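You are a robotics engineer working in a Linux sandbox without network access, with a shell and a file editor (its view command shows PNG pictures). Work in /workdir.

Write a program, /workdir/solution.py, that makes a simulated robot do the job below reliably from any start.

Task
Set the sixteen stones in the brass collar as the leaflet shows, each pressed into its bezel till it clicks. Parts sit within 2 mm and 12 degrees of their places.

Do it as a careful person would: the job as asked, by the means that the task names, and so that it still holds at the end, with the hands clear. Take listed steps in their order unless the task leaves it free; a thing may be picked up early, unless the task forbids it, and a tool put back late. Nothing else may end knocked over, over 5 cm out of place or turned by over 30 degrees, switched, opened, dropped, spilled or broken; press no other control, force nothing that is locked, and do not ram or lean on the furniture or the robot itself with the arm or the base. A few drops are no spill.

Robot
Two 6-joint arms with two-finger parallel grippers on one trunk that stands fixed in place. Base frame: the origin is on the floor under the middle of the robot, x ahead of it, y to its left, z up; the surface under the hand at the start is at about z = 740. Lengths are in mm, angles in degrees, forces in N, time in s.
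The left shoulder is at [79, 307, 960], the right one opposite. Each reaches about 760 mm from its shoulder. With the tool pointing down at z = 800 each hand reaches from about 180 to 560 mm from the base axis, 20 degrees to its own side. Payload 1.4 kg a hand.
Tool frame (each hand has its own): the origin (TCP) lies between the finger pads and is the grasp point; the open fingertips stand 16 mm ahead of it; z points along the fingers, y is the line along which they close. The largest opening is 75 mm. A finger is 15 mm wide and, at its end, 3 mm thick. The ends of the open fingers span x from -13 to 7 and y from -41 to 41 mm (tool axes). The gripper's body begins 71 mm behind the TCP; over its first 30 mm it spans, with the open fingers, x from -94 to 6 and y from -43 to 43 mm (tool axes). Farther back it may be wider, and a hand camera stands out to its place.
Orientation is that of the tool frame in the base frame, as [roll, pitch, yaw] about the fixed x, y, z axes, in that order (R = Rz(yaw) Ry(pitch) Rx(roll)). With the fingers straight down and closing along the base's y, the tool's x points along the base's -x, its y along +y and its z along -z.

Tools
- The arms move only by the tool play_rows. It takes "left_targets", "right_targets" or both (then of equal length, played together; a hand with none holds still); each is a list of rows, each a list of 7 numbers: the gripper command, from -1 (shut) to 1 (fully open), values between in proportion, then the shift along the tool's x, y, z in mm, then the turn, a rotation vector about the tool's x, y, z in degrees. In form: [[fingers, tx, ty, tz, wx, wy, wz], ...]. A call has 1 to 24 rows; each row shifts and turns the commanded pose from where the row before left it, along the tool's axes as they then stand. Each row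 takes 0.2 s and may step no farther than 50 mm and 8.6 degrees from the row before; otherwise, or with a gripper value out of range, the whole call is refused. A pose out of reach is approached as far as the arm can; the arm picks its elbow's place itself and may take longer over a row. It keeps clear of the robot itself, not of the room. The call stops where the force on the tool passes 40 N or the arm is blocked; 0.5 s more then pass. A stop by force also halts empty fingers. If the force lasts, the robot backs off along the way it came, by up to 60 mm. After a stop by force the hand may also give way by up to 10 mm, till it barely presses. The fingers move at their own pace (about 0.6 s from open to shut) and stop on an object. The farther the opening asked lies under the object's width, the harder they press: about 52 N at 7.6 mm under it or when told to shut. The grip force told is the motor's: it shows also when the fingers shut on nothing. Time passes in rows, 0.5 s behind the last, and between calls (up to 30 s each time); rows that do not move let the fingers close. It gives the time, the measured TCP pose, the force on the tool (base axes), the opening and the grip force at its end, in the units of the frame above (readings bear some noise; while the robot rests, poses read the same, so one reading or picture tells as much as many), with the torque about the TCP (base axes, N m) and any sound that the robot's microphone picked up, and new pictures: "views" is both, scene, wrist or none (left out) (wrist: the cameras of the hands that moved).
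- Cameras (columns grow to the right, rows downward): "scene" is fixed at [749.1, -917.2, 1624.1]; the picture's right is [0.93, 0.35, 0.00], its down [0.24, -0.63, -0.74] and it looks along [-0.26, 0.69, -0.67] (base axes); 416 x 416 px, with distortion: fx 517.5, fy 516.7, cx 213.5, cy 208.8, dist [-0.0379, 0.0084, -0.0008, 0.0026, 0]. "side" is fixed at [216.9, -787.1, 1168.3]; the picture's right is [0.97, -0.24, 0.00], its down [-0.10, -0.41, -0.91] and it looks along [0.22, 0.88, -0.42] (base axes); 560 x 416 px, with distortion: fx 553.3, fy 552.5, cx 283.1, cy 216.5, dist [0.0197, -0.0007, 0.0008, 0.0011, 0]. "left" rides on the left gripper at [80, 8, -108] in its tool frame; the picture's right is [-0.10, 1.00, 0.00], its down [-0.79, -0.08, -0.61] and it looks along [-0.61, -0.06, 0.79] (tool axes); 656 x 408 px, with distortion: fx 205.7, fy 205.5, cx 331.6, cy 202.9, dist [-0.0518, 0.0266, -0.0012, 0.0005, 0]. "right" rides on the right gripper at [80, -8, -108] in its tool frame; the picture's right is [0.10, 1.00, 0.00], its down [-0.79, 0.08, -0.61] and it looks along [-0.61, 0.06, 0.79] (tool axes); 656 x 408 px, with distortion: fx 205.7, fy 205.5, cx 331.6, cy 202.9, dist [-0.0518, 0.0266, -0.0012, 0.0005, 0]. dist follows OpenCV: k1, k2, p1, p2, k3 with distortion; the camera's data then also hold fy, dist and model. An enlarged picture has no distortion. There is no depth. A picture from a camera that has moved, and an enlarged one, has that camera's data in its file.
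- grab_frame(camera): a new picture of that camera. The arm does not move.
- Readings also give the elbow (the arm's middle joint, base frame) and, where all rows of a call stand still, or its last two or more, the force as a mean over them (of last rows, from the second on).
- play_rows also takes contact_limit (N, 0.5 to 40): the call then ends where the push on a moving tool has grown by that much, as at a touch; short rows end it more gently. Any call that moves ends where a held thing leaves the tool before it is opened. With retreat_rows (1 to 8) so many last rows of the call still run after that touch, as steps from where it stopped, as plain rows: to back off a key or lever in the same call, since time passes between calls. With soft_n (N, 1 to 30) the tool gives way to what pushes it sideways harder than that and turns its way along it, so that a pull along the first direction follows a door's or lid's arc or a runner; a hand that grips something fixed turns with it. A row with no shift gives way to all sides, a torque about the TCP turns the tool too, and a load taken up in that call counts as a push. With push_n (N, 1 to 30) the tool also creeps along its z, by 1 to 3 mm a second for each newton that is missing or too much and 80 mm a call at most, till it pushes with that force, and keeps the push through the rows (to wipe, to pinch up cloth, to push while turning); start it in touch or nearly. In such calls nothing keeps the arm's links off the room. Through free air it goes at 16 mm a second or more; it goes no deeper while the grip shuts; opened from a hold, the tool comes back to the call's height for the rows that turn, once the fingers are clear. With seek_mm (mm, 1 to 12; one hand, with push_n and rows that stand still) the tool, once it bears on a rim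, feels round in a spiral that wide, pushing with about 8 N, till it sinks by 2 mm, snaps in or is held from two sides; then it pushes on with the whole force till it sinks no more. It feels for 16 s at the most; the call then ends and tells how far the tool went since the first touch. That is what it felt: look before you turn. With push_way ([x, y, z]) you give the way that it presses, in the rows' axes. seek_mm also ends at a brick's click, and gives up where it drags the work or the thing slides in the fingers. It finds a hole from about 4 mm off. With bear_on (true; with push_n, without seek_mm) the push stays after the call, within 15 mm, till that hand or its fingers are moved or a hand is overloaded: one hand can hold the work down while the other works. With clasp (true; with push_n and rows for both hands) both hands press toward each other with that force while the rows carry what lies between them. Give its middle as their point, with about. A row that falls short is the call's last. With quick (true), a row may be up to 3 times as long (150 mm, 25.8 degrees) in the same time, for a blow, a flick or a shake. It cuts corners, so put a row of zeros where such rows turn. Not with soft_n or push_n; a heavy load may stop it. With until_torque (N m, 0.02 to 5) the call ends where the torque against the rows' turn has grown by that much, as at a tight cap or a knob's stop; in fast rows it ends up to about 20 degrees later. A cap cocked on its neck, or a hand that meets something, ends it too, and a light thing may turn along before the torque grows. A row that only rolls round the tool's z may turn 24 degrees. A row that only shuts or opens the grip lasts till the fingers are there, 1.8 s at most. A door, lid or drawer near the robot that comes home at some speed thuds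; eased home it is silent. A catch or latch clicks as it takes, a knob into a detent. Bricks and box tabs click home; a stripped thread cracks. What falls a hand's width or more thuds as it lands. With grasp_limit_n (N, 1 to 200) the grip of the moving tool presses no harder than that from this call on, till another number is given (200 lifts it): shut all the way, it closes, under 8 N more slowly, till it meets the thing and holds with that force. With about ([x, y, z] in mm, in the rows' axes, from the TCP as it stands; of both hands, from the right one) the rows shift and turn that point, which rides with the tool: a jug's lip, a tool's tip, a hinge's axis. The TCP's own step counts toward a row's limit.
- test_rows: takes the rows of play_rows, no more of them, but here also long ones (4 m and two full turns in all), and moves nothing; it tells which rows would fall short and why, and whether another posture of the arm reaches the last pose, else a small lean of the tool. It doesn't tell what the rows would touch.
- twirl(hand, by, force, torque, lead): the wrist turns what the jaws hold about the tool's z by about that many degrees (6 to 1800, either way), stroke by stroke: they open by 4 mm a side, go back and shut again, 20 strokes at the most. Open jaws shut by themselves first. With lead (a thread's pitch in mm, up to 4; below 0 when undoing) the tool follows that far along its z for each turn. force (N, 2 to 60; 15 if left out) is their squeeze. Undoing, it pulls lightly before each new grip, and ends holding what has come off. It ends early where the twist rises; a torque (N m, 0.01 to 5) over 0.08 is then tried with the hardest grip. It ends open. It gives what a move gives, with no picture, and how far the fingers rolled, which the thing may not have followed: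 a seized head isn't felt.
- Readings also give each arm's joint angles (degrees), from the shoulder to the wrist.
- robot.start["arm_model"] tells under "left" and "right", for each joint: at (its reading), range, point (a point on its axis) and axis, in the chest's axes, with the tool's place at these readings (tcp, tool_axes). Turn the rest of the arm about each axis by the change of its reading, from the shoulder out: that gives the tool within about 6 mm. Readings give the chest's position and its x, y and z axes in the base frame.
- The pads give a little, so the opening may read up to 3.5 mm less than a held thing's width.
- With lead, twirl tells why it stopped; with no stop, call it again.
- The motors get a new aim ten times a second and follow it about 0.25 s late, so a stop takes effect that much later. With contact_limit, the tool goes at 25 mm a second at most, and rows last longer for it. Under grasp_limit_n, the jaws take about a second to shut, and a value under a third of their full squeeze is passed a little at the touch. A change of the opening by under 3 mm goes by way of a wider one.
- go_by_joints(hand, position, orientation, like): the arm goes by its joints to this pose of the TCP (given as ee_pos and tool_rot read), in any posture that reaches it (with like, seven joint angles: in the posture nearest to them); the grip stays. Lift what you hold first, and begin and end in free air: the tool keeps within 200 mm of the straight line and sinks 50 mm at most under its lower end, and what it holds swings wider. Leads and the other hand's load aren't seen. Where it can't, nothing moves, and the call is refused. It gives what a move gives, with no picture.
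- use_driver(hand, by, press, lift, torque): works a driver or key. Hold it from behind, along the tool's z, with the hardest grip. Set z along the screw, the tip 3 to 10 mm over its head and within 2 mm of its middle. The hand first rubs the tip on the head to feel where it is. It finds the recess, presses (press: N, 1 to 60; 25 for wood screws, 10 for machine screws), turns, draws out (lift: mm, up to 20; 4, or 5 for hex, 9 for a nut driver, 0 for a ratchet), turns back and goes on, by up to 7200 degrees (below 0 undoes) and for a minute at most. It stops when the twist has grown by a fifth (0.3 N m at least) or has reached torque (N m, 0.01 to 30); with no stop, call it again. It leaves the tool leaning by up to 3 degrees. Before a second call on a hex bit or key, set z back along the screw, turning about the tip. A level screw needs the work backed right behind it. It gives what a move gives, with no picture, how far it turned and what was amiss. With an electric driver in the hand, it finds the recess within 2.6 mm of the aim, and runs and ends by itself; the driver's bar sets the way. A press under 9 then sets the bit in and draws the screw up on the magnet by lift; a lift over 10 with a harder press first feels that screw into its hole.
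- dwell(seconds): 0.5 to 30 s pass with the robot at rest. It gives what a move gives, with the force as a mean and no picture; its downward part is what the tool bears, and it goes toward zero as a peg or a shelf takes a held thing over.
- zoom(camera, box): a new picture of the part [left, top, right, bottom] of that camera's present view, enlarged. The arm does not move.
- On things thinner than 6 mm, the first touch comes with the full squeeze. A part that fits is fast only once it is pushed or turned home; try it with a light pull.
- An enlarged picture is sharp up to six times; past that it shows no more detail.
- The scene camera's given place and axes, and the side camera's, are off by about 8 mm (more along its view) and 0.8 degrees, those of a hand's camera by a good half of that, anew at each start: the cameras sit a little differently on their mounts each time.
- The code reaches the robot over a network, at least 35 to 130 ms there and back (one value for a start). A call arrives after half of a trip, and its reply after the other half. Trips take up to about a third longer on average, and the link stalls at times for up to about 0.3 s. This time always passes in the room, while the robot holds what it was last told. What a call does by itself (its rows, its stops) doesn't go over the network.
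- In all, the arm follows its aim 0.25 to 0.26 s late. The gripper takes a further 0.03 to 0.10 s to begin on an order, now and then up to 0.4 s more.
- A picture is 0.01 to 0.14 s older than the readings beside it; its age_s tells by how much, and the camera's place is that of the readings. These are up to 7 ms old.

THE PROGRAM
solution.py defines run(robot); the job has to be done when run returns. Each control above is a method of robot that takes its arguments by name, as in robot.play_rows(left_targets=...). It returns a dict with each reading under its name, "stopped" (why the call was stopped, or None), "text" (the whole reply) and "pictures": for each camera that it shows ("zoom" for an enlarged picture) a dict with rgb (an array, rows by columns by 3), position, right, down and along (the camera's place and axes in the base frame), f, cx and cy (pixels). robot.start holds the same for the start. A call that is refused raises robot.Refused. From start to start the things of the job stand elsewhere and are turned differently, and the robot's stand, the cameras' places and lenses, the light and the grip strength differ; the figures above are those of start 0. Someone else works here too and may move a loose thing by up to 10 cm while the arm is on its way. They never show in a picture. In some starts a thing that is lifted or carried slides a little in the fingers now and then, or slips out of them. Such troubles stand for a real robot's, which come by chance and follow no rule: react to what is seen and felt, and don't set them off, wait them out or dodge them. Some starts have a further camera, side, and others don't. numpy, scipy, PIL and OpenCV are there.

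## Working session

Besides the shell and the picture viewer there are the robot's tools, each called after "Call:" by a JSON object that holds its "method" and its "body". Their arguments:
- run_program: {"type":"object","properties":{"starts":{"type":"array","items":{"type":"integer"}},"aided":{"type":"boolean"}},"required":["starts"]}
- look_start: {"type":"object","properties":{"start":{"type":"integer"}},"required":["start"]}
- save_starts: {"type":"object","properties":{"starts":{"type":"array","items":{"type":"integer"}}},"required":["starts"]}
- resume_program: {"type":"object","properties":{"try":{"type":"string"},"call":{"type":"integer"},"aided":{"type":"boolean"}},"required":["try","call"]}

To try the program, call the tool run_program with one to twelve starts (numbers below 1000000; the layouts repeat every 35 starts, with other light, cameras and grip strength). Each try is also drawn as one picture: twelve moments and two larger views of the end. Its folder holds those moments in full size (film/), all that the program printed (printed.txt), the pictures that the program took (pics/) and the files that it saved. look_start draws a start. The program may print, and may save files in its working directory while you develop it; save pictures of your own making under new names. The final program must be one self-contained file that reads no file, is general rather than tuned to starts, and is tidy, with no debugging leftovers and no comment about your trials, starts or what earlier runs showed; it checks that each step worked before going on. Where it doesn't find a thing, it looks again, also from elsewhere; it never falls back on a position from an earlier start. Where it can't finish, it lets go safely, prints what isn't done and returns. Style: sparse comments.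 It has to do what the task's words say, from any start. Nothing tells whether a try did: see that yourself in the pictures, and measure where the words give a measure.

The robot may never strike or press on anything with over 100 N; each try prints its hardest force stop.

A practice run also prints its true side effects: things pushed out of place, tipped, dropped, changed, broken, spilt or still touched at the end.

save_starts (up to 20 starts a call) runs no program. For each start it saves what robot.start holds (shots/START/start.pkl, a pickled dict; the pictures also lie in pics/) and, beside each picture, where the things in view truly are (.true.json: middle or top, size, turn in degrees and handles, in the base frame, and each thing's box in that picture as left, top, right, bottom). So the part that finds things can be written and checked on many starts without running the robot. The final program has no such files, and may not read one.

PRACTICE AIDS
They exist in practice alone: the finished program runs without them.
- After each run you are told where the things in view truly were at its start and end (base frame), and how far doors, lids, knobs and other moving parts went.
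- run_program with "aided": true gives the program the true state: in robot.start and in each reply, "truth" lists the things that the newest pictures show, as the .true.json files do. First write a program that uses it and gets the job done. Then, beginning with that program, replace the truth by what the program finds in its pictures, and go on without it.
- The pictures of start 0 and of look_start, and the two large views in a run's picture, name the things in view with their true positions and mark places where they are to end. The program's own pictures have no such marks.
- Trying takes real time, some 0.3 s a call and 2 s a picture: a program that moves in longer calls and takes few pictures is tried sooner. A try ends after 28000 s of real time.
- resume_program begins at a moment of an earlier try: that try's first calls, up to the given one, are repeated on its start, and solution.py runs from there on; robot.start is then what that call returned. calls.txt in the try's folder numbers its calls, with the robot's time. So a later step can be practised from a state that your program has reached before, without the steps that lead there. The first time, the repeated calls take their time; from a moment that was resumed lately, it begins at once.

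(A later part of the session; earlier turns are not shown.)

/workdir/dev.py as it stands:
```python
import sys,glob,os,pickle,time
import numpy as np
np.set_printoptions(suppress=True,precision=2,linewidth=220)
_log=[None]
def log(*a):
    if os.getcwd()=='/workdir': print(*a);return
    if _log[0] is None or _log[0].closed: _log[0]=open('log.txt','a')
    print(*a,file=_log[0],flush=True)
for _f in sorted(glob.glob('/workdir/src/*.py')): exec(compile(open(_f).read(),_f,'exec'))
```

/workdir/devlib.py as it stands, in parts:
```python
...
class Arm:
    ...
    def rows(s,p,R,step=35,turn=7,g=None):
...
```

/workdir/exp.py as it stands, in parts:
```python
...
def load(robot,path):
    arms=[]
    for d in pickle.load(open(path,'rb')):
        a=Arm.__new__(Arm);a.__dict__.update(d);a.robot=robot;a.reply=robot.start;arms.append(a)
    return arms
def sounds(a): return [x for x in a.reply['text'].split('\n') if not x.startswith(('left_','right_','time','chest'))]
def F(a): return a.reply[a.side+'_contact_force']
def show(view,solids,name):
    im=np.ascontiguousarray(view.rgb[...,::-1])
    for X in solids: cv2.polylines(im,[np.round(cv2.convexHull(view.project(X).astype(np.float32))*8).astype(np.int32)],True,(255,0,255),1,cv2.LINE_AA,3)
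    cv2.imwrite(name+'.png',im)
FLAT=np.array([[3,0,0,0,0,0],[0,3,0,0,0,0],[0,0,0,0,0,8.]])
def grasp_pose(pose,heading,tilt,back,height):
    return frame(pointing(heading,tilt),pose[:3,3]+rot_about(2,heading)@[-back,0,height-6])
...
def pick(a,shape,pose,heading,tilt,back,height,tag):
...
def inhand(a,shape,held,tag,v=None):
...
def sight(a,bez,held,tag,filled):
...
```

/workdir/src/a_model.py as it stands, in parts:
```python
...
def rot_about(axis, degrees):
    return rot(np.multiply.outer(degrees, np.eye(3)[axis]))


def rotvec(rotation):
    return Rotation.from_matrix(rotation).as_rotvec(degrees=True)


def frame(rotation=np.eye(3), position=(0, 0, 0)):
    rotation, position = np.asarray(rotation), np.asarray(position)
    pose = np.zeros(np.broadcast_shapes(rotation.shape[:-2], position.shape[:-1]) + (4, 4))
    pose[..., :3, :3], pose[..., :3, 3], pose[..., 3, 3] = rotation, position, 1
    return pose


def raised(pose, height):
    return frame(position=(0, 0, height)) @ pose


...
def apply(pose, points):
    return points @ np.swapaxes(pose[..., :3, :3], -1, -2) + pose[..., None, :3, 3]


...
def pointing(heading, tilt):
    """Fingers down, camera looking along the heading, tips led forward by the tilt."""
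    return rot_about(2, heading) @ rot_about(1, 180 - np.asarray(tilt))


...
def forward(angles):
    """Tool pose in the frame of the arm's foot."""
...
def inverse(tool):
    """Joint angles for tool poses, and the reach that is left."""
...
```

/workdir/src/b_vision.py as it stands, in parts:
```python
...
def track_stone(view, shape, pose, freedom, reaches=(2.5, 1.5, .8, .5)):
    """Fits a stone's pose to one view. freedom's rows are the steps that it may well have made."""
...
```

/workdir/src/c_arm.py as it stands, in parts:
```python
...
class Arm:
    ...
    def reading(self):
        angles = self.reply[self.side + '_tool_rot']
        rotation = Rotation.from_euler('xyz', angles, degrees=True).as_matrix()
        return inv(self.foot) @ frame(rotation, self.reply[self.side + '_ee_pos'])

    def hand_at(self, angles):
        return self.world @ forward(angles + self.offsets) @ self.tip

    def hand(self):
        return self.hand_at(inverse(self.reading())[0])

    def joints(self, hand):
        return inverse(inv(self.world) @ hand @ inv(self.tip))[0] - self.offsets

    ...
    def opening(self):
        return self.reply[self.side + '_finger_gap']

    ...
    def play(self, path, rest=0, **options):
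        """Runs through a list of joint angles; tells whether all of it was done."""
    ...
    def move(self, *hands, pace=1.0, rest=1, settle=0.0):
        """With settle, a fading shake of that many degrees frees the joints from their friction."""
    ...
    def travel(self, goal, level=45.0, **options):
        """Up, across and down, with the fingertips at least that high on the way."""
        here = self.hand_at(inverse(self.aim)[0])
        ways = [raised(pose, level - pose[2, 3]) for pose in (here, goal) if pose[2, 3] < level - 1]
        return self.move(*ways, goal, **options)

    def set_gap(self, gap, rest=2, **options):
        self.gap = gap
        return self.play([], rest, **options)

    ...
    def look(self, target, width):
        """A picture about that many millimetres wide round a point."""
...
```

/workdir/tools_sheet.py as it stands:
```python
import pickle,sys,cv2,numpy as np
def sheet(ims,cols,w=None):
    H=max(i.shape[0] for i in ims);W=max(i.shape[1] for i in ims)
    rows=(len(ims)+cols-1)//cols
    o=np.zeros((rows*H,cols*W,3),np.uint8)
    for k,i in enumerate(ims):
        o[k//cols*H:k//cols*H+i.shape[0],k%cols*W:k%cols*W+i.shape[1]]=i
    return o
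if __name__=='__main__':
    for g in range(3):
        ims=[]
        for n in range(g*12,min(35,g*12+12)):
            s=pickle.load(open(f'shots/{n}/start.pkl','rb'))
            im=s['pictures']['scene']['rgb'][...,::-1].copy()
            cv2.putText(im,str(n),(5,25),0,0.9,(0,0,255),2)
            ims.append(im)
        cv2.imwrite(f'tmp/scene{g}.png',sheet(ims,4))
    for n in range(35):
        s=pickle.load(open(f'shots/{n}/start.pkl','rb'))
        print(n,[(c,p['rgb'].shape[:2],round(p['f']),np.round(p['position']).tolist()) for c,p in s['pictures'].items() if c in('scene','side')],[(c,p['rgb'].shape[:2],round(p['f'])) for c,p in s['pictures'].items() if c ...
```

```bash
cd /workdir; d=$(ls -d runs/* | tail -1); echo $d; cat $d/log.txt; ls $d
```

```text
runs/012_start0
large red stone at 0 degrees
hover [-0.17 -0.96  0.  ] [ 0.    0.   -2.52] 0.11148803375757743
  servo [ 0.16 -0.69  0.49]
down [-0.64 -0.09  0.  ] [0.  0.  0.1] 0.16172000365376976
gap 18.5 52.1
shut [ 0.23 -0.42  0.  ] [ 0.    0.   -6.07] 0.20077430455766823
held [-1.85 -0.16 -0.32]
s0_lift [ 0.43 -0.34  0.69] [-0.1  -0.17  0.01] 0.06 gap 18.5
ease 32.73329069471508
s0_h0 pnp (np.int64(420), np.float64(0.47284051026879037)) [ 0.42 -0.47 -1.39] [ 0.36  0.2  -0.06]
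s0_h0 [-0.1   0.2  -0.21] [ 1.74  4.39 -0.41] 0.118 gap 18.5
s0_h0 stone [ 0.02 -1.09  7.59] tilt [ 1.94  4.55 -0.08] yaw -0.3
s0_h1 pnp (np.int64(411), np.float64(0.454129198998053)) [ 0.58 -2.3  -1.39] [0.36 0.11 0.23]
s0_h1 [-0.04 -0.18  0.04] [-0.39 -1.02 -0.08] 0.067 gap 18.5
s0_h1 stone [-0.69 -0.09  4.26] tilt [-0.14 -0.82 -0.  ] yaw 0.2
s0_h2 pnp (np.int64(436), np.float64(0.52802792898122)) [ 1.12 -1.64 -1.07] [0.33 0.12 0.25]
s0_h2 [0.1  0.13 0.07] [-0.68 -1.76 -0.2 ] 0.095 gap 18.5
s0_h2 stone [ 1.33  1.17 10.2 ] tilt [-0.73 -1.86 -0.01] yaw -0.3
F [-0.8, -0.2, -1.1]
["left joints allow a turn about the tool's z of: [130.0, -110.0]"] [-4.4, 1.9, 8.0] [ 2.75 -2.12 -9.97] 146.1
s0_in pnp (np.int64(419), np.float64(0.49618037278807375)) [ 1.14 -1.93  0.61] [0.31 0.05 0.25]
s0_in [-0.2  -0.02 -0.27] [0.5  1.28 0.43] 0.118 gap 18.5
s0_in stone [ 4.05 -0.82  1.91] tilt [-0.67 -1.32 -0.01] yaw 0.2
["left joints allow a turn about the tool's z of: [130.0, -110.0]"] [-11.2, 6.0, 21.3] [  6.1   -4.18 -13.1 ] 148.8
s0_in2 pnp (np.int64(431), np.float64(0.4402471326949775)) [-0.49 -1.18  3.76] [ 0.28 -0.11  0.14]
s0_in2 [ 0.03  0.1  -0.01] [-0.07 -0.19 -0.27] 0.106 gap 18.5
s0_in2 stone [ 5.63 -1.97  1.99] tilt [-0.67 -1.74 -0.01] yaw -0.2
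["left joints allow a turn about the tool's z of: [130.0, -110.0]"] [-5.4, 2.4, 16.0] [  7.05  -4.22 -11.75]
["left joints allow a turn about the tool's z of: [130.0, -110.0]"] [-6.8, 2.8, 15.9] [ 11.    -5.52 -14.78]
small teal stone at 72 degrees
hover [-0.03  0.92  0.  ] [0.   0.   0.33] 0.11947697010945502
  servo [-0.67 -1.09 -0.36]
  servo [-0.16  0.18 -0.51]
down [-0.07 -0.05  0.  ] [ 0.    0.   -2.03] 0.12879252289571047
gap 13.5 52.1
shut [0.41 0.37 0.  ] [0.  0.  0.5] 0.0579131630813354
held [-3.03  0.12 -0.76]
s1_lift [ 0.02 -0.26  0.19] [0.41 0.87 0.05] 0.062 gap 13.5
ease 48.635774287479194
s1_h0 pnp (np.int64(188), np.float64(0.48667639694617215)) [-0.29 -0.14 -0.86] [ 0.12 -0.08  0.21]
s1_h0 [-0.04  0.03 -0.08] [0.89 2.03 0.02] 0.088 gap 13.5
s1_h0 stone [-1.33 -0.07  5.3 ] tilt [ 1.17  2.02 -0.02] yaw 0.2
s1_h1 pnp (np.int64(193), np.float64(0.5384874942102987)) [-0.41 -0.64 -0.6 ] [ 0.07 -0.07  0.17]
s1_h1 [ 0.01 -0.05  0.06] [-0.26 -0.6  -0.06] 0.077 gap 13.5
s1_h1 stone [ 0.52 -1.08  8.53] tilt [-0.46 -0.6  -0.  ] yaw 0.0
s1_h2 pnp (np.int64(190), np.float64(0.5119686736846187)) [-0.11  0.01 -0.56] [ 0.17 -0.2   0.25]
s1_h2 [-0.04 -0.02 -0.05] [-0.09 -0.2   0.16] 0.083 gap 13.5
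s1_h2 stone [-0.77  1.13  6.68] tilt [ 0.15 -0.32  0.  ] yaw 0.2
F [-1.5, 0.0, 0.0]
["left joints allow a turn about the tool's z of: [110.0, -120.0]", 'the left tool went since the first touch: [0.5, -0.1, -0.1]'] [-3.8, 1.1, 10.3] [ 3.31 -3.34 -8.1 ] 202.6
s1_in pnp (np.int64(187), np.float64(0.4890281657034586)) [-0.91  1.08  2.02] [ 0.07 -0.25  1.37]
s1_in [-0.1  -0.22 -0.02] [ 0.09  0.21 -0.3 ] 0.112 gap 13.5
s1_in stone [ 1.65 -1.09  1.16] tilt [-0.91 -3.32 -0.03] yaw 0.5
["left joints allow a turn about the tool's z of: [110.0, -120.0]"] [-15.1, 6.2, 24.8] [  3.26  -3.55 -11.27] 205.3
s1_in2 pnp (np.int64(186), np.float64(0.5191141946678546)) [-1.13  1.    5.08] [ 0.08 -0.34  1.36]
s1_in2 [0.08 0.18 0.01] [ 0.18  0.43 -0.26] 0.101 gap 13.5
s1_in2 stone [ 1.68 -0.91  1.07] tilt [-0.83 -2.89 -0.02] yaw 0.9
["left joints allow a turn about the tool's z of: [110.0, -120.0]"] [-10.5, 5.6, 19.1] [ 3.46 -3.36 -9.97]
["left joints allow a turn about the tool's z of: [110.0, -120.0]"] [-6.0, 3.3, 15.0] [  9.17  -5.95 -14.48]
calls.txt
film
film.png
log.txt
pics
printed.txt
s0_down.png
s0_h0.png
s0_h1.png
s0_h2.png
s0_in.png
s0_in2.png
s0_lift.png
s1_down.png
s1_h0.png
s1_h1.png
s1_h2.png
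s1_in.png
s1_in2.png
s1_lift.png
solution.py
```

```bash
cd /workdir && cat > sh.py <<'EOF'
import sys,cv2,glob,os
from tools_sheet import sheet
d=sys.argv[1];cols=int(sys.argv[2]);sc=float(sys.argv[3])
if d=='last': d=sorted(glob.glob('runs/*'))[-1]
ims=[]
for n in sys.argv[4:]:
    for f in sorted(glob.glob(f'{d}/{n}.png')+glob.glob(f'{d}/{n}.jpg')):
        im=cv2.resize(cv2.imread(f),None,fx=sc,fy=sc,interpolation=cv2.INTER_AREA);cv2.putText(im,os.path.basename(f)[:-4],(3,14),0,.5,(0,255,0),1);ims.append(im)
cv2.imwrite('tmp/a.png',sheet(ims,cols));print(len(ims))
EOF
ls runs/012_start0/pics | tail -4; python3 sh.py last 3 .9 s0_down s0_lift s0_h2 s0_in s1_lift s1_in 'pics/*[48]9_zoom'
```

```text
128_zoom.json
128_zoom.png
132_zoom.json
132_zoom.png
6
```

View /workdir/tmp/a.png

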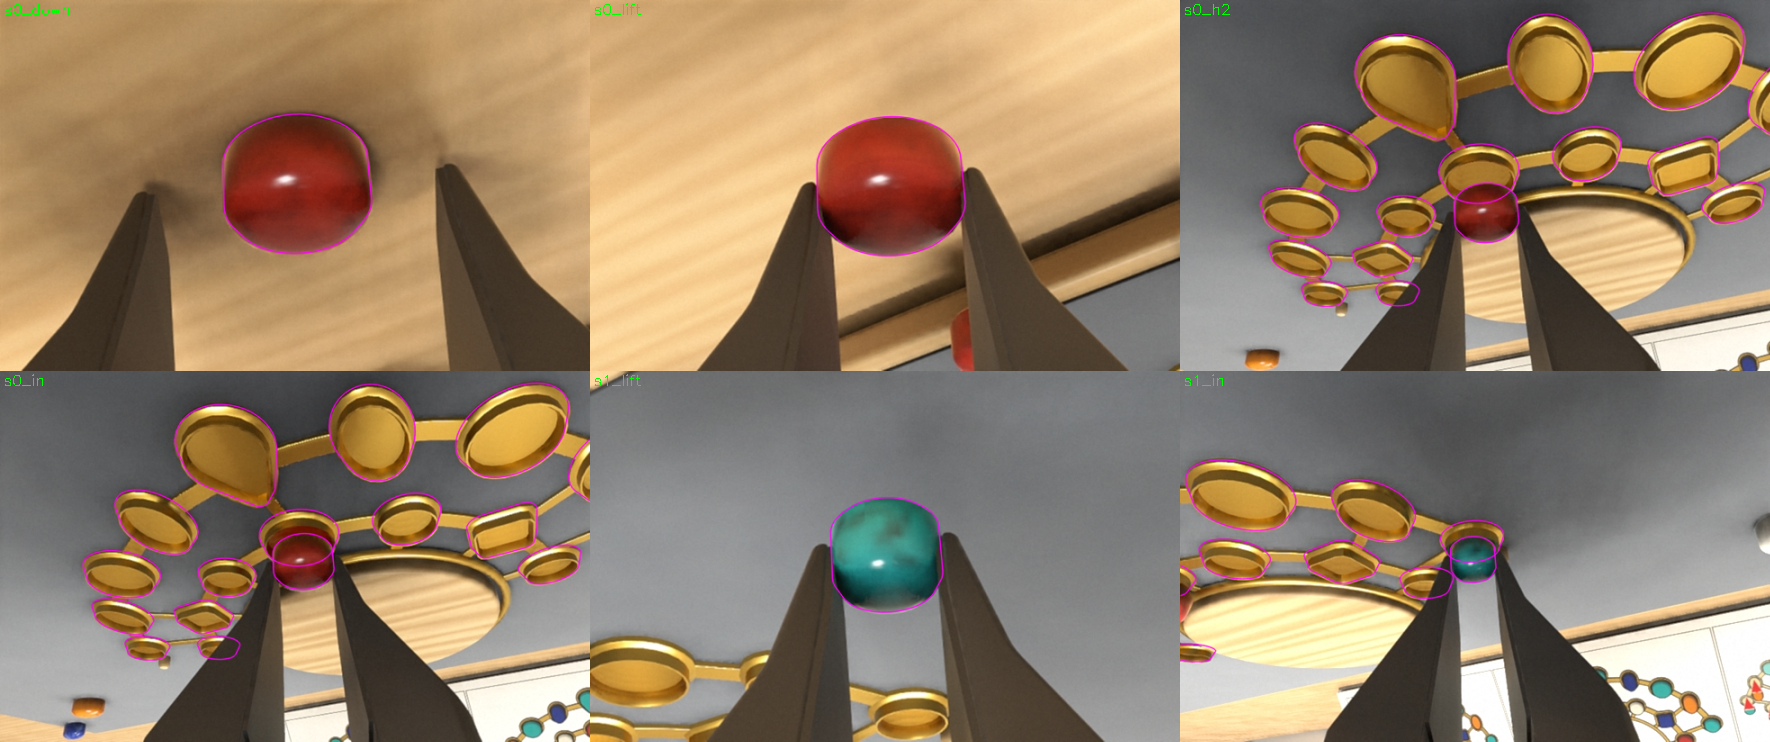

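```bash
cd /workdir && sed -n 60,85p runs/012_start0/calls.txt | cut -c1-60 | paste - - - && cat > solution.py <<'EOF'
import sys; sys.path.insert(0,'/workdir')
from exp import *
def run(robot):
    L,R=load(robot,'/workdir/data/arms0.pkl');a=L;a.gap=0
    a.travel(frame(pointing(-25,28),[-70,20,30]),settle=.8);q0=inverse(a.aim)[0];log(q0)
    for j,st in((3,.12),(4,.12),(2,.08),(0,.06),(1,.12)):
        a.play([q0+SHAKE*.8*(1-i/14)*(-1)**i for i in range(15)])
        p0=a.reading()[:3,3];e=np.eye(6)[j];d=(forward(q0+e*.01)[:3,3]-forward(q0)[:3,3])/.01;o=[];side=[]
        for k in list(range(1,9))+list(range(7,-9,-1))+list(range(-7,3)):
            a.play([q0+e*st*k]);x=a.reading()[:3,3]-p0;o.append(x@d/norm(d));side.append(norm(x-d*(x@d)/(d@d)))
        log('joint',j,'mm/step',round(norm(d)*st,2),'mm/deg',round(norm(d),1),'side',round(max(side),1));log(' '.join(f'{v:.1f}' for v in o))
EOF
```

```text
60 118.2 s play_rows	61 121.1 s play_rows	62 121.2 s zoom
63 125.4 s play_rows	64 125.4 s zoom	65 127.1 s play_rows
66 127.1 s zoom	67 128.6 s play_rows	68 128.6 s zoom
69 134.1 s play_rows	70 134.8 s play_rows	71 134.9 s zoom
72 139.2 s play_rows	73 139.2 s zoom	74 143.3 s play_rows
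75 143.4 s zoom	76 146.1 s play_rows	77 146.1 s zoom
78 148.8 s play_rows	79 148.9 s zoom	80 150.2 s play_rows
81 151.4 s play_rows	82 152.8 s play_rows	83 152.8 s zoom
84 158.2 s play_rows	85 158.9 s play_rows	
```

Call:
{"method": "resume_program", "body": {"try": "011_start0", "call": 59}}

```text
start 0: the program ran to its end; ended at 269 s after 177 calls; force stops 0; side effects: none; picture: runs/013_start0/film.png
truly, at the start (base frame, mm): small round red stone middle [421.0, 13.0, 758.0], turned 63.0 degrees; square blue stone middle [355.0, -68.0, 746.0], turned 75.0 degrees; small round white stone middle [605.0, 203.0, 758.0], turned -115.0 degrees; large round red stone middle [349.0, 38.0, 746.0], turned -17.0 degrees; square blue stone middle [427.0, -249.0, 758.0], turned -64.0 degrees; small round red stone middle [427.0, 63.0, 758.0], turned 106.0 degrees; small round teal stone middle [445.0, 162.0, 758.0], turned -143.0 degrees; oval orange stone middle [374.0, 309.0, 746.0], turned -115.0 degrees; large round teal stone middle [368.0, -202.0, 746.0], turned 43.0 degrees; oval blue stone middle [641.0, -264.0, 758.0], turned 10.0 degrees; teardrop teal stone middle [492.0, 286.0, 758.0], turned -89.0 degrees; oval blue stone middle [466.0, -343.0, 746.0], turned -30.0 degrees; large round teal stone middle [540.0, 307.0, 746.0], turned -95.0 degrees; oval orange stone middle [600.0, -200.0, 758.0], turned 159.0 degrees; small round teal stone middle [523.0, -342.0, 746.0], turned -74.0 degrees; brass collar middle [550.0, 5.0, 754.0], turned -90.0 degrees
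truly, at the end (base frame, mm): small round red stone middle [421.0, 13.0, 758.0], turned 63.0 degrees; square blue stone middle [355.0, -68.0, 746.0], turned 75.0 degrees; small round white stone middle [605.0, 203.0, 758.0], turned -115.0 degrees; large round red stone middle [349.0, 38.0, 746.0], turned -17.0 degrees; small round white stone middle [587.0, 310.0, 746.0], turned -14.0 degrees; square blue stone middle [427.0, -249.0, 758.0], turned -64.0 degrees; small round red stone middle [427.0, 63.0, 758.0], turned 106.0 degrees; small round teal stone middle [445.0, 162.0, 758.0], turned -143.0 degrees; oval orange stone middle [374.0, 309.0, 746.0], turned -115.0 degrees; large round teal stone middle [368.0, -202.0, 746.0], turned 43.0 degrees; oval blue stone middle [641.0, -264.0, 758.0], turned 10.0 degrees; teardrop teal stone middle [492.0, 286.0, 758.0], turned -89.0 degrees; oval blue stone middle [466.0, -343.0, 746.0], turned -30.0 degrees; large round teal stone middle [540.0, 307.0, 746.0], turned -95.0 degrees; oval orange stone middle [600.0, -200.0, 758.0], turned 159.0 degrees; small round teal stone middle [523.0, -342.0, 746.0], turned -74.0 degrees
```

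```bash
cd /workdir; d=$(ls -d runs/* | tail -1); echo $d; cat $d/log.txt
```

```text
runs/013_start0
[-32.45  48.58  79.36  20.93   2.28  -2.95]
joint 3 mm/step 0.51 mm/deg 4.3 side 2.1
0.6 0.5 -0.1 0.4 0.4 2.9 3.5 3.0 3.2 2.3 1.3 -0.6 -0.4 -1.0 -1.0 -1.9 -1.6 -1.7 -2.9 -2.4 -2.4 -3.1 -4.4 -3.9 -4.1 -3.9 -4.2 -3.1 -2.1 -2.2 -2.1 -0.4 -0.1 -0.2
joint 4 mm/step 0.35 mm/deg 2.9 side 1.3
0.1 1.8 1.0 1.0 1.1 2.0 1.9 1.9 1.9 2.0 2.0 2.9 1.6 1.7 0.2 1.3 1.1 2.1 0.4 0.4 -1.7 -1.1 -1.1 -1.1 -1.2 -1.2 -1.2 -1.2 -0.4 -0.3 -0.3 -0.2 -0.2 0.9
joint 2 mm/step 0.64 mm/deg 8.0 side 2.2
-0.0 0.7 0.8 3.3 3.7 3.6 3.7 3.7 3.6 3.9 3.7 3.8 3.1 1.8 2.5 0.2 0.1 0.2 -1.6 -3.1 -3.1 -4.7 -5.5 -6.9 -5.2 -2.0 -2.0 -1.8 -1.8 -1.6 -1.2 2.0 2.4 2.3
joint 0 mm/step 0.56 mm/deg 9.3 side 2.1
0.4 1.2 1.2 1.6 1.1 1.7 2.8 2.8 2.8 2.4 1.9 2.0 2.0 1.7 0.2 0.1 0.0 0.1 1.0 -0.9 -1.5 -1.4 -2.3 -3.1 -3.1 -2.7 -2.7 -2.0 -1.8 -1.8 -1.8 -1.0 -0.6 0.1
joint 1 mm/step 1.13 mm/deg 9.4 side 1.6
0.8 1.8 4.2 4.2 3.9 4.4 4.2 7.1 6.6 6.7 6.7 5.3 4.7 4.4 3.5 3.7 3.0 1.9 1.6 -0.6 -0.5 -2.1 -2.1 -3.4 -3.0 -2.6 -3.6 -3.4 -3.8 -3.8 -3.4 -1.4 -1.7 -0.9
```

```bash
cd /workdir && cat >> exp.py <<'EOF'
def jac(q):
    T=forward(q);J=[]
    for e in np.eye(6):
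        U=forward(q+e*.01);J.append(np.r_[(U[:3,3]-T[:3,3])/1000,np.radians(rotvec(U[:3,:3]@T[:3,:3].T))]/np.radians(.01))
    return np.array(J).T
def torque(a):
    q=inverse(a.reading())[0];return jac(q).T@np.r_[F(a),a.reply[a.side+'_moment']]
def state(a): return inverse(a.aim)[0]-inverse(a.reading())[0],torque(a)
EOF
cat > solution.py <<'EOF'
import sys; sys.path.insert(0,'/workdir')
from exp import *
def run(robot):
    L,R=load(robot,'/workdir/data/arms0.pkl');O=np.array([586.4,5,752]);filled=[];D=[]
    for k,(a,xyz,bi,head,tilt) in enumerate([(L,[349,38,746],1,-30,22),(L,[445,162,758],10,-25,26)]):
        bez=BEZELS[bi];log(bez.name);tag=f's{k}'
        held=pick(a,bez.shape,frame(position=np.array(xyz)-O),head,tilt,2,4.5,tag)
        a.travel(raised(bez.seat,6)@inv(held),settle=.8)
        held,fix,st=sight(a,bez,held,tag+'_h',filled)
        for i in range(5):
            q=a.joints(inv(fix)@raised(bez.seat,2)@inv(held));S=np.eye(6)[1]
            a.play([q-S*.9,q-S*.7]);h0=a.hand();log('above',(fix@h0@held)[:3,3]-bez.seat[:3,3],F(a));D.append(state(a))
            a.play([q+S*s for s in np.linspace(-.3,1.0,10)]);log('peck',(fix@a.hand()@held)[:3,3]-bez.seat[:3,3],F(a),sounds(a)[1:]);D.append(state(a))
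            held,fix,st=sight(a,bez,held,tag+f'_p{i}',filled)
            if st[2,3]-bez.seat[2,3]<1 or norm(st[:2,3]-bez.place)<.6: break
            a.play([q-S*.5,q-S*1.2])
        for s in(1.5,2,2.5,3,3.5):
            a.play([q+S*(s-.25),q+S*s]);log('press',s,(fix@a.hand()@held)[:3,3]-bez.seat[:3,3],F(a),sounds(a)[1:]);D.append(state(a))
        held,fix,st=sight(a,bez,held,tag+'_in',filled)
        a.play([q+S*s for s in(2.5,1.5,.5,0)]);log(F(a));D.append(state(a))
        a.set_gap(a.opening()+9,3);log(sounds(a),F(a))
        a.play([q-S*s for s in(1,2,3,4)]);filled.append(bez);v=a.look(bez.seat[:3,3],80);show(v,[],tag+'_out')
    for d in D: log(*d)
    pickle.dump(D,open('/workdir/data/stiff.pkl','wb'))
EOF
```

```text
(no output)
```

Call:
{"method": "resume_program", "body": {"try": "011_start0", "call": 59}}

```text
start 0: the program ran to its end; ended at 191 s after 54 calls; force stops 0; side effects: none; picture: runs/014_start0/film.png
truly, at the start (base frame, mm): small round red stone middle [421.0, 13.0, 758.0], turned 63.0 degrees; square blue stone middle [355.0, -68.0, 746.0], turned 75.0 degrees; small round white stone middle [605.0, 203.0, 758.0], turned -115.0 degrees; large round red stone middle [349.0, 38.0, 746.0], turned -17.0 degrees; square blue stone middle [427.0, -249.0, 758.0], turned -64.0 degrees; small round red stone middle [427.0, 63.0, 758.0], turned 106.0 degrees; small round teal stone middle [445.0, 162.0, 758.0], turned -143.0 degrees; oval orange stone middle [374.0, 309.0, 746.0], turned -115.0 degrees; large round teal stone middle [368.0, -202.0, 746.0], turned 43.0 degrees; oval blue stone middle [641.0, -264.0, 758.0], turned 10.0 degrees; teardrop teal stone middle [492.0, 286.0, 758.0], turned -89.0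 degrees; oval blue stone middle [466.0, -343.0, 746.0], turned -30.0 degrees; large round teal stone middle [540.0, 307.0, 746.0], turned -95.0 degrees; oval orange stone middle [600.0, -200.0, 758.0], turned 159.0 degrees; small round teal stone middle [523.0, -342.0, 746.0], turned -74.0 degrees; brass collar middle [550.0, 5.0, 754.0], turned -90.0 degrees
truly, at the end (base frame, mm): small round red stone middle [421.0, 13.0, 758.0], turned 63.0 degrees; square blue stone middle [355.0, -68.0, 746.0], turned 75.0 degrees; small round white stone middle [605.0, 203.0, 758.0], turned -116.0 degrees; large round red stone middle [506.0, 7.0, 762.0], turned -25.0 degrees; small round white stone middle [587.0, 310.0, 746.0], turned -14.0 degrees; square blue stone middle [427.0, -249.0, 758.0], turned -64.0 degrees; small round red stone middle [427.0, 63.0, 758.0], turned 106.0 degrees; small round teal stone middle [550.0, 110.0, 761.0], turned -148.0 degrees; oval orange stone middle [374.0, 309.0, 746.0], turned -115.0 degrees; large round teal stone middle [368.0, -202.0, 746.0], turned 43.0 degrees; oval blue stone middle [641.0, -264.0, 758.0], turned 10.0 degrees; teardrop teal stone middle [492.0, 286.0, 758.0], turned -89.0 degrees; oval blue stone middle [466.0, -343.0, 746.0], turned -30.0 degrees; large round teal stone middle [540.0, 307.0, 746.0], turned -95.0 degrees; oval orange stone middle [600.0, -200.0, 758.0], turned 159.0 degrees; small round teal stone middle [523.0, -342.0, 746.0], turned -74.0 degrees
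```

```bash
cd /workdir; d=$(ls -d runs/* | tail -1); echo $d; grep -v 'gap\|servo' $d/log.txt | sed 's/np.int64//;s/np.float64//'
```

```text
runs/014_start0
large red stone at 0 degrees
hover [ 0.11 -0.62  0.  ] [ 0.    0.   -4.92] 0.11375117683672964
down [ 0.13 -0.05  0.  ] [0.   0.   0.74] 0.15782396536540888
shut [-0.07 -0.8   0.  ] [ 0.    0.   13.16] 0.1881662792904648
held [-5.18  0.25 -1.19]
s0_h pnp ((324), (0.4630561520247143)) [ 0.21 -0.67 -1.15] [ 0.38  0.24 -0.09]
s0_h stone [ 1.19 -0.2   6.67] tilt [-1.41 -2.16 -0.03] yaw -0.6
above [ 3.51 -2.54  8.96] [-4.1, 2.3, 0.3]
peck [-0.25 -0.98  1.73] [-0.2, 0.6, 2.4] []
s0_p0 pnp ((294), (0.44679569365521854)) [ 0.78  0.04 -0.87] [0.41 0.2  0.01]
s0_p0 stone [0.63 1.04 2.03] tilt [-2.88 -3.74 -0.09] yaw 0.3
above [ 2.9  -0.46  9.81] [-1.2, 1.1, 0.3]
peck [0.16 0.33 1.58] [-3.7, 3.1, 1.3] []
s0_p1 pnp ((285), (0.5105361485343627)) [ 0.51  0.88 -0.98] [0.47 0.26 0.06]
s0_p1 stone [-1.37  1.72  0.79] tilt [-12.82 -16.87  -1.93] yaw 1.5
press 1.5 [-0.9   1.61  0.25] [-2.4, 1.6, 2.3] []
press 2 [-1.01  0.94  0.27] [3.8, -2.3, 4.7] []
press 2.5 [-0.49  1.45  0.35] [4.3, -2.6, 4.6] []
press 3 [-1.16  0.61 -0.46] [1.7, -1.2, 6.8] []
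press 3.5 [-1.29  0.98 -1.05] [-7.1, 5.7, 7.5] []
s0_in pnp ((284), (0.5556357858930299)) [0.9  1.24 0.84] [0.48 0.03 0.09]
s0_in stone [-1.15  1.88  0.79] tilt [-12.12 -16.31  -1.78] yaw 2.0
[6.4, -3.1, -1.5]
["left joints allow a turn about the tool's z of: [110.0, -130.0]"] [-2.7, 0.9, 0.4]
small teal stone at 72 degrees
hover [0.07 1.61 0.  ] [0.   0.   3.79] 0.1297485548817182
down [-0.29 -0.34  0.  ] [0.  0.  2.4] 0.12504697521807778
shut [0.56 0.68 0.  ] [ 0.    0.   -0.54] 0.10796672713426397
held [-3.55  0.1  -0.11]
s1_h pnp ((226), (0.4552209965266837)) [ 1.25 -0.35 -1.04] [ 0.13 -0.1  -0.  ]
s1_h stone [1.76 0.51 5.3 ] tilt [ 1.29  1.6  -0.02] yaw 0.1
above [ 1.36 -0.51  4.44] [1.7, -0.9, 0.1]
peck [0.11 0.53 0.39] [1.5, -0.1, 1.3] []
s1_p0 pnp ((220), (0.4411554416403713)) [ 1.05 -1.4  -0.66] [ 0.1  -0.16 -0.22]
s1_p0 stone [-1.29 -1.41 -0.42] tilt [-10.11 -18.09  -1.67] yaw 1.8
press 1.5 [-1.34 -2.15 -1.17] [-3.8, 1.3, 2.7] []
press 2 [-1.55 -2.95 -1.87] [-2.9, 1.4, 5.9] []
press 2.5 [-0.95 -1.85 -2.02] [-8.1, 1.4, 4.9] []
press 3 [-1.15 -2.53 -2.22] [-3.0, 1.4, 6.2] []
press 3.5 [-1.23 -2.32 -2.38] [-2.7, 1.2, 8.3] []
s1_in pnp ((220), (0.3958408030133623)) [ 1.57 -0.95  1.4 ] [ 0.12 -0.31 -0.11]
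s1_in stone [-0.12 -0.61  0.07] tilt [-10.25 -18.65  -1.77] yaw 2.4
[-0.1, 0.3, -0.1]
["left joints allow a turn about the tool's z of: [100.0, -130.0]"] [2.0, -1.0, -1.2]
[-0.01 -0.08  0.3   0.11  0.13 -0.29] [-0.27  0.58  1.28  1.03 -0.09  0.01]
[ 0.09  0.79  0.36 -0.22 -0.    0.12] [ 0.2  -1.13 -0.52  0.03  0.05  0.02]
[-0.15  0.64 -0.92  0.64  0.02  0.05] [ 0.13  0.1   0.35  0.36  0.01 -0.01]
[ 0.    0.95  0.01  0.02 -0.17  0.15] [0.2  0.17 0.98 1.1  0.04 0.04]
[-0.07  1.37  0.08  0.01 -0.07  0.17] [-0.01 -0.63  0.23  0.68 -0.02 -0.02]
[ 0.    1.58  0.67 -0.39 -0.08  0.14] [ 0.11 -3.18 -2.49 -1.14 -0.01  0.04]
[-0.1   1.46  1.93 -1.34 -0.02  0.13] [ 0.17 -3.19 -2.56 -1.22  0.08  0.02]
[ 0.06  1.97  1.74 -1.14 -0.13  0.18] [-0.03 -3.81 -2.35 -0.58 -0.02  0.01]
[-0.    2.53  1.47 -0.94 -0.05  0.22] [ 0.35 -2.21  0.53  2.04  0.12  0.01]
[ 0.05 -0.22  0.62 -0.61 -0.21  0.19] [ 0.55 -0.46 -1.55 -1.64  0.13  0.08]
[ 0.15 -0.55  0.29 -0.23 -0.41 -0.05] [-0.1  -0.39 -0.71 -0.44  0.01  0.03]
[-0.04  0.78  0.02  0.12 -0.01 -0.16] [ 0.24 -0.91 -0.92 -0.45  0.07  0.03]
[ 0.08  1.15  0.08  0.22 -0.12 -0.13] [-0.08 -0.7   0.54  0.59 -0.06 -0.06]
[ 0.15  1.53  0.11  0.28 -0.06 -0.08] [ 0.05 -2.28 -0.56  0.28 -0.05  0.03]
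[ 0.01  1.79  0.66 -0.33 -0.06 -0.07] [-0.86 -1.01  1.39  1.38 -0.28 -0.13]
[ 0.09  2.25  0.68 -0.32 -0.05 -0.09] [ 0.09 -2.5  -0.7   0.2  -0.02 -0.01]
[ 0.06  2.62  0.97 -0.69 -0.03 -0.06] [ 0.05 -3.62 -1.47 -0.07 -0.03  0.02]
[ 0.24 -0.29  0.4  -0.28 -0.13 -0.02] [0.09 0.07 0.09 0.04 0.01 0.04]
```

```bash
cd /workdir && cat > solution.py <<'EOF'
import sys; sys.path.insert(0,'/workdir')
from exp import *
def run(robot):
    L,R=load(robot,'/workdir/data/arms0.pkl');a=L;a.gap=0
    a.travel(frame(pointing(-32,28),[-70,20,30]),settle=.8);q0=inverse(a.aim)[0];log(q0);B=rot_about(2,-q0[0])
    def trial(name,rows,n=12,**k):
        o=[];t0=a.reply['time']
        for i in range(n):
            a.reply=robot.play_rows(left_targets=rows(i),**k);o.append(np.r_[B@(a.reading()[:3,3]-a.aim[:3,3]),a.reply['left_joint angles']])
        o=np.array(o);log(name,'sd',o.std(0),'t',round((a.reply['time']-t0)/n,2));log(np.round(o[:,:3].T,1))
    Z=[-1.,0,0,0,0,0,0]
    trial('still',lambda i:[Z],6)
    trial('tiny',lambda i:[[-1.,0,.01*(-1)**i,0,0,0,0]])
    trial('.2',lambda i:[[-1.,0,.2*(-1)**i,0,0,0,0]])
    trial('.2+still',lambda i:[[-1.,0,.2*(-1)**i,0,0,0,0],Z,Z,Z])
    trial('1',lambda i:[[-1.,0,1,0,0,0,0],[-1.,0,-1,0,0,0,0]])
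    trial('.2 limit',lambda i:[[-1.,0,.2*(-1)**i,0,0,0,0]],contact_limit=20)
    trial('gap',lambda i:[[-.5+.2*(-1)**i,0,0,0,0,0,0],[-.5+.2*(-1)**i,0,0,0,0,0,0]],6)
    trial('.2 soft',lambda i:[[-1.,0,.2*(-1)**i,0,0,0,0]],soft_n=30)
EOF
```

```text
(no output)
```

Call:
{"method": "resume_program", "body": {"try": "011_start0", "call": 59}}

```text
start 0: the program ran to its end; ended at 197 s after 86 calls; force stops 0; side effects: none; picture: runs/015_start0/film.png
truly, at the start (base frame, mm): small round red stone middle [421.0, 13.0, 758.0], turned 63.0 degrees; square blue stone middle [355.0, -68.0, 746.0], turned 75.0 degrees; small round white stone middle [605.0, 203.0, 758.0], turned -115.0 degrees; large round red stone middle [349.0, 38.0, 746.0], turned -17.0 degrees; square blue stone middle [427.0, -249.0, 758.0], turned -64.0 degrees; small round red stone middle [427.0, 63.0, 758.0], turned 106.0 degrees; small round teal stone middle [445.0, 162.0, 758.0], turned -143.0 degrees; oval orange stone middle [374.0, 309.0, 746.0], turned -115.0 degrees; large round teal stone middle [368.0, -202.0, 746.0], turned 43.0 degrees; oval blue stone middle [641.0, -264.0, 758.0], turned 10.0 degrees; teardrop teal stone middle [492.0, 286.0, 758.0], turned -89.0 degrees; oval blue stone middle [466.0, -343.0, 746.0], turned -30.0 degrees; large round teal stone middle [540.0, 307.0, 746.0], turned -95.0 degrees; oval orange stone middle [600.0, -200.0, 758.0], turned 159.0 degrees; small round teal stone middle [523.0, -342.0, 746.0], turned -74.0 degrees; brass collar middle [550.0, 5.0, 754.0], turned -90.0 degrees
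truly, at the end (base frame, mm): small round red stone middle [421.0, 13.0, 758.0], turned 63.0 degrees; square blue stone middle [355.0, -68.0, 746.0], turned 75.0 degrees; small round white stone middle [605.0, 203.0, 758.0], turned -115.0 degrees; large round red stone middle [349.0, 38.0, 746.0], turned -17.0 degrees; small round white stone middle [587.0, 310.0, 746.0], turned -14.0 degrees; square blue stone middle [427.0, -249.0, 758.0], turned -64.0 degrees; small round red stone middle [427.0, 63.0, 758.0], turned 106.0 degrees; small round teal stone middle [445.0, 162.0, 758.0], turned -143.0 degrees; oval orange stone middle [374.0, 309.0, 746.0], turned -115.0 degrees; large round teal stone middle [368.0, -202.0, 746.0], turned 43.0 degrees; oval blue stone middle [641.0, -264.0, 758.0], turned 10.0 degrees; teardrop teal stone middle [492.0, 286.0, 758.0], turned -89.0 degrees; oval blue stone middle [466.0, -343.0, 746.0], turned -30.0 degrees; large round teal stone middle [540.0, 307.0, 746.0], turned -95.0 degrees; oval orange stone middle [600.0, -200.0, 758.0], turned 159.0 degrees; small round teal stone middle [523.0, -342.0, 746.0], turned -74.0 degrees
```

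```bash
cd /workdir; d=$(ls -d runs/* | tail -1); echo $d; cat $d/log.txt
```

```text
runs/015_start0
[-31.86  48.47  79.45  20.79  -1.15   3.54]
still sd [0.05 0.03 0.06 0.   0.   0.   0.05 0.   0.   0.  ] t 0.75
[[ 0.   0.1  0.1  0.1  0.1  0.1]
 [ 0.  -0.1 -0.1 -0.1 -0.  -0. ]
 [ 0.   0.1  0.1  0.1  0.1  0.2]]
tiny sd [0.09 0.03 0.08 0.   0.   0.   0.   0.   0.   0.  ] t 0.76
[[ 0.1  0.2  0.2  0.3  0.3  0.3  0.3  0.3  0.3  0.4  0.4  0.4]
 [-0.  -0.1 -0.1 -0.1 -0.1 -0.1 -0.1 -0.1 -0.1 -0.1 -0.1 -0.1]
 [ 0.2  0.2  0.2  0.2  0.3  0.3  0.3  0.3  0.4  0.4  0.4  0.4]]
.2 sd [0.17 0.36 0.06 0.06 0.03 0.   0.   0.04 0.   0.  ] t 0.75
[[ 0.5  0.4  0.4  0.4  0.4  0.4  0.4  0.4  0.4  0.3 -0.  -0.1]
 [-0.  -0.  -0.  -0.  -0.  -0.  -0.  -0.  -0.   1.2  0.2 -0.2]
 [ 0.4  0.4  0.4  0.4  0.4  0.4  0.4  0.4  0.4  0.4  0.6  0.5]]
.2+still sd [0.28 0.25 0.22 0.05 0.   0.   0.05 0.   0.   0.  ] t 1.36
[[ 0.   0.   0.  -0.  -0.   0.1  0.1  0.4  0.4  0.6  0.6  0.7]
 [ 0.   0.   0.   0.4  0.4 -0.1 -0.1  0.   0.5 -0.2 -0.2 -0.2]
 [ 0.6  0.6  0.6  0.5  0.5  0.5  0.5  0.9  1.   1.   1.   1. ]]
1 sd [0.02 0.09 0.08 0.05 0.03 0.   0.   0.   0.   0.  ] t 0.95
[[ 0.7  0.7  0.7  0.7  0.7  0.7  0.8  0.7  0.7  0.7  0.7  0.7]
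 [-0.2 -0.2 -0.  -0.  -0.  -0.   0.1 -0.2 -0.  -0.  -0.2 -0.2]
 [ 1.1  1.1  1.1  1.   1.1  1.1  1.3  1.   1.1  1.1  1.   1. ]]
.2 limit sd [0.02 0.01 0.06 0.   0.03 0.   0.   0.   0.   0.  ] t 0.76
[[ 0.8  0.7  0.7  0.7  0.7  0.7  0.7  0.7  0.7  0.7  0.7  0.7]
 [-0.1 -0.2 -0.2 -0.2 -0.2 -0.2 -0.2 -0.2 -0.2 -0.2 -0.2 -0.2]
 [ 1.3  1.1  1.1  1.1  1.1  1.1  1.1  1.1  1.1  1.1  1.1  1.1]]
gap sd [0. 0. 0. 0. 0. 0. 0. 0. 0. 0.] t 1.12
[[ 0.7  0.7  0.7  0.7  0.7  0.7]
 [-0.2 -0.2 -0.2 -0.2 -0.2 -0.2]
 [ 1.1  1.1  1.1  1.1  1.1  1.1]]
.2 soft sd [0. 0. 0. 0. 0. 0. 0. 0. 0. 0.] t 0.77
[[ 0.7  0.7  0.7  0.7  0.7  0.7  0.7  0.7  0.7  0.7  0.7  0.7]
 [-0.2 -0.2 -0.2 -0.2 -0.2 -0.2 -0.2 -0.2 -0.2 -0.2 -0.2 -0.2]
 [ 1.1  1.1  1.1  1.1  1.1  1.1  1.1  1.1  1.1  1.1  1.1  1.1]]
```

```bash
cd /workdir && cat >> exp.py <<'EOF'
def cmd(a): return a.hand_at(inverse(a.aim)[0])
def pick2(a,shape,pose,heading,tilt,back,tag):
    a.gap=(20 if shape in('large','teardrop') else 15)+16
    a.travel(raised(grasp_pose(pose,heading,tilt,back,0),7),settle=.8)
    v=a.look(pose[:3,3],100);p,e=track_stone(v,shape,pose,FLAT,(4,3,1.5,.8,.5));log('hover',p[:3,3]-pose[:3,3],e);pose=p
    g=grasp_pose(pose,heading,tilt,back,0);q=a.joints(g);S=np.eye(6)[1]
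    a.play([q+S*s for s in(-.5,-.2,.1,.4,.6)]);log('touch',a.hand()[:3,3]-g[:3,3],F(a))
    a.play([q+S*s for s in(.8,1.0)]);log('touch',a.hand()[:3,3]-g[:3,3],F(a))
    a.set_gap(0,4);log('gap',a.opening(),a.hand()[:3,3]-g[:3,3])
    v=a.look(pose[:3,3],80);hand=v.pose@inv(a.eye);pose=raised(pose,hand[2,3]+6-pose[2,3])
    p,e=track_stone(v,shape,pose,FLAT,(4,2.5,1.5,.8,.5));held=inv(hand)@p;log('held',p[:3,3]-hand[:3,3],held[:3,3],e);show(v,[apply(p,BODY[shape])],tag+'_shut')
    a.move(raised(g,30))
    return inhand(a,shape,held,tag+'_lift')
def align(a,fix,held,goal,n=14):
    o=[]
    for i in range(n):
        e=goal[:3,3]-(fix@a.hand()@held)[:3,3];o.append(e)
        if norm(e[:2])<.4 and abs(e[2])<2: break
        step=np.r_[e[:2]*.8,np.sign(e[2])*max(abs(e[2])-1,0)*.6]
        a.play([a.joints(frame(position=step)@cmd(a))])
    log('align',i,np.round(np.array(o).T,1))
EOF
cat > solution.py <<'EOF'
import sys; sys.path.insert(0,'/workdir')
from exp import *
def run(robot):
    L,R=load(robot,'/workdir/data/arms0.pkl');O=np.array([586.4,5,752]);filled=[];D=[]
    for k,(a,xyz,bi,head,tilt) in enumerate([(L,[349,38,746],1,-30,22),(L,[445,162,758],10,-25,26)]):
        bez=BEZELS[bi];log(bez.name);tag=f's{k}'
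        held=pick2(a,bez.shape,frame(position=np.array(xyz)-O),head,tilt,2,tag)
        goal=raised(bez.seat,6)
        a.travel(raised(goal,2)@inv(held),settle=.8)
        for i in range(4):
            held,fix,st=sight(a,bez,held,tag+f'_h{i}',filled)
            if norm(st[:2,3]-bez.place)<.6 and abs(st[2,3]-goal[2,3])<2.5: break
            align(a,fix,held,goal)
        a.set_gap(a.opening()+9,3);log(sounds(a)[1:],F(a))
        v=a.look(bez.seat[:3,3],80);v.pose=fix@v.pose
        p,e=track_stone(v,bez.shape,bez.seat,FLAT);show(v,[apply(bez.seat,BODY[bez.shape])],tag+'_drop');log('dropped',p[:3,3]-bez.seat[:3,3],e)
        top=inv(fix)@frame(pointing(head,tilt),bez.seat[:3,3]+[0,0,6])
        a.move(raised(cmd(a),14));a.gap=0;a.move(raised(top,7),settle=.8);q=a.joints(top);S=np.array([0,1,.25,0,0,0])
        for s in(.5,1,2,3,4,5,6,7):
            a.play([q+S*(s-.5),q+S*s]);log('press',s,a.hand()[:3,3]-top[:3,3],F(a),sounds(a)[1:])
            if s in(1,7): v=a.look(bez.seat[:3,3],80);show(v,[],tag+f'_press{s}')
        a.play([q+S*s for s in(5,3,1,0,-1,-2)]);filled.append(bez);v=a.look(bez.seat[:3,3],80);show(v,[],tag+'_out')
EOF
```

```text
(no output)
```

Call:
{"method": "resume_program", "body": {"try": "011_start0", "call": 59}}

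```text
start 0: the program ran to its end; ended at 233 s after 123 calls; force stops 0; side effects: none; picture: runs/016_start0/film.png
truly, at the start (base frame, mm): small round red stone middle [421.0, 13.0, 758.0], turned 63.0 degrees; square blue stone middle [355.0, -68.0, 746.0], turned 75.0 degrees; small round white stone middle [605.0, 203.0, 758.0], turned -115.0 degrees; large round red stone middle [349.0, 38.0, 746.0], turned -17.0 degrees; square blue stone middle [427.0, -249.0, 758.0], turned -64.0 degrees; small round red stone middle [427.0, 63.0, 758.0], turned 106.0 degrees; small round teal stone middle [445.0, 162.0, 758.0], turned -143.0 degrees; oval orange stone middle [374.0, 309.0, 746.0], turned -115.0 degrees; large round teal stone middle [368.0, -202.0, 746.0], turned 43.0 degrees; oval blue stone middle [641.0, -264.0, 758.0], turned 10.0 degrees; teardrop teal stone middle [492.0, 286.0, 758.0], turned -89.0 degrees; oval blue stone middle [466.0, -343.0, 746.0], turned -30.0 degrees; large round teal stone middle [540.0, 307.0, 746.0], turned -95.0 degrees; oval orange stone middle [600.0, -200.0, 758.0], turned 159.0 degrees; small round teal stone middle [523.0, -342.0, 746.0], turned -74.0 degrees; brass collar middle [550.0, 5.0, 754.0], turned -90.0 degrees
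truly, at the end (base frame, mm): small round red stone middle [421.0, 13.0, 758.0], turned 63.0 degrees; square blue stone middle [355.0, -68.0, 746.0], turned 75.0 degrees; small round white stone middle [605.0, 203.0, 758.0], turned -115.0 degrees; large round red stone middle [507.0, 3.0, 760.0], turned -18.0 degrees; small round white stone middle [587.0, 310.0, 746.0], turned -14.0 degrees; square blue stone middle [427.0, -249.0, 758.0], turned -64.0 degrees; small round red stone middle [427.0, 63.0, 758.0], turned 106.0 degrees; small round teal stone middle [546.0, 110.0, 759.0], turned -134.0 degrees; oval orange stone middle [374.0, 309.0, 746.0], turned -115.0 degrees; large round teal stone middle [368.0, -202.0, 746.0], turned 43.0 degrees; oval blue stone middle [641.0, -264.0, 758.0], turned 10.0 degrees; teardrop teal stone middle [492.0, 286.0, 758.0], turned -89.0 degrees; oval blue stone middle [466.0, -343.0, 746.0], turned -30.0 degrees; large round teal stone middle [540.0, 307.0, 746.0], turned -95.0 degrees; oval orange stone middle [600.0, -200.0, 758.0], turned 159.0 degrees; small round teal stone middle [523.0, -342.0, 746.0], turned -74.0 degrees
```

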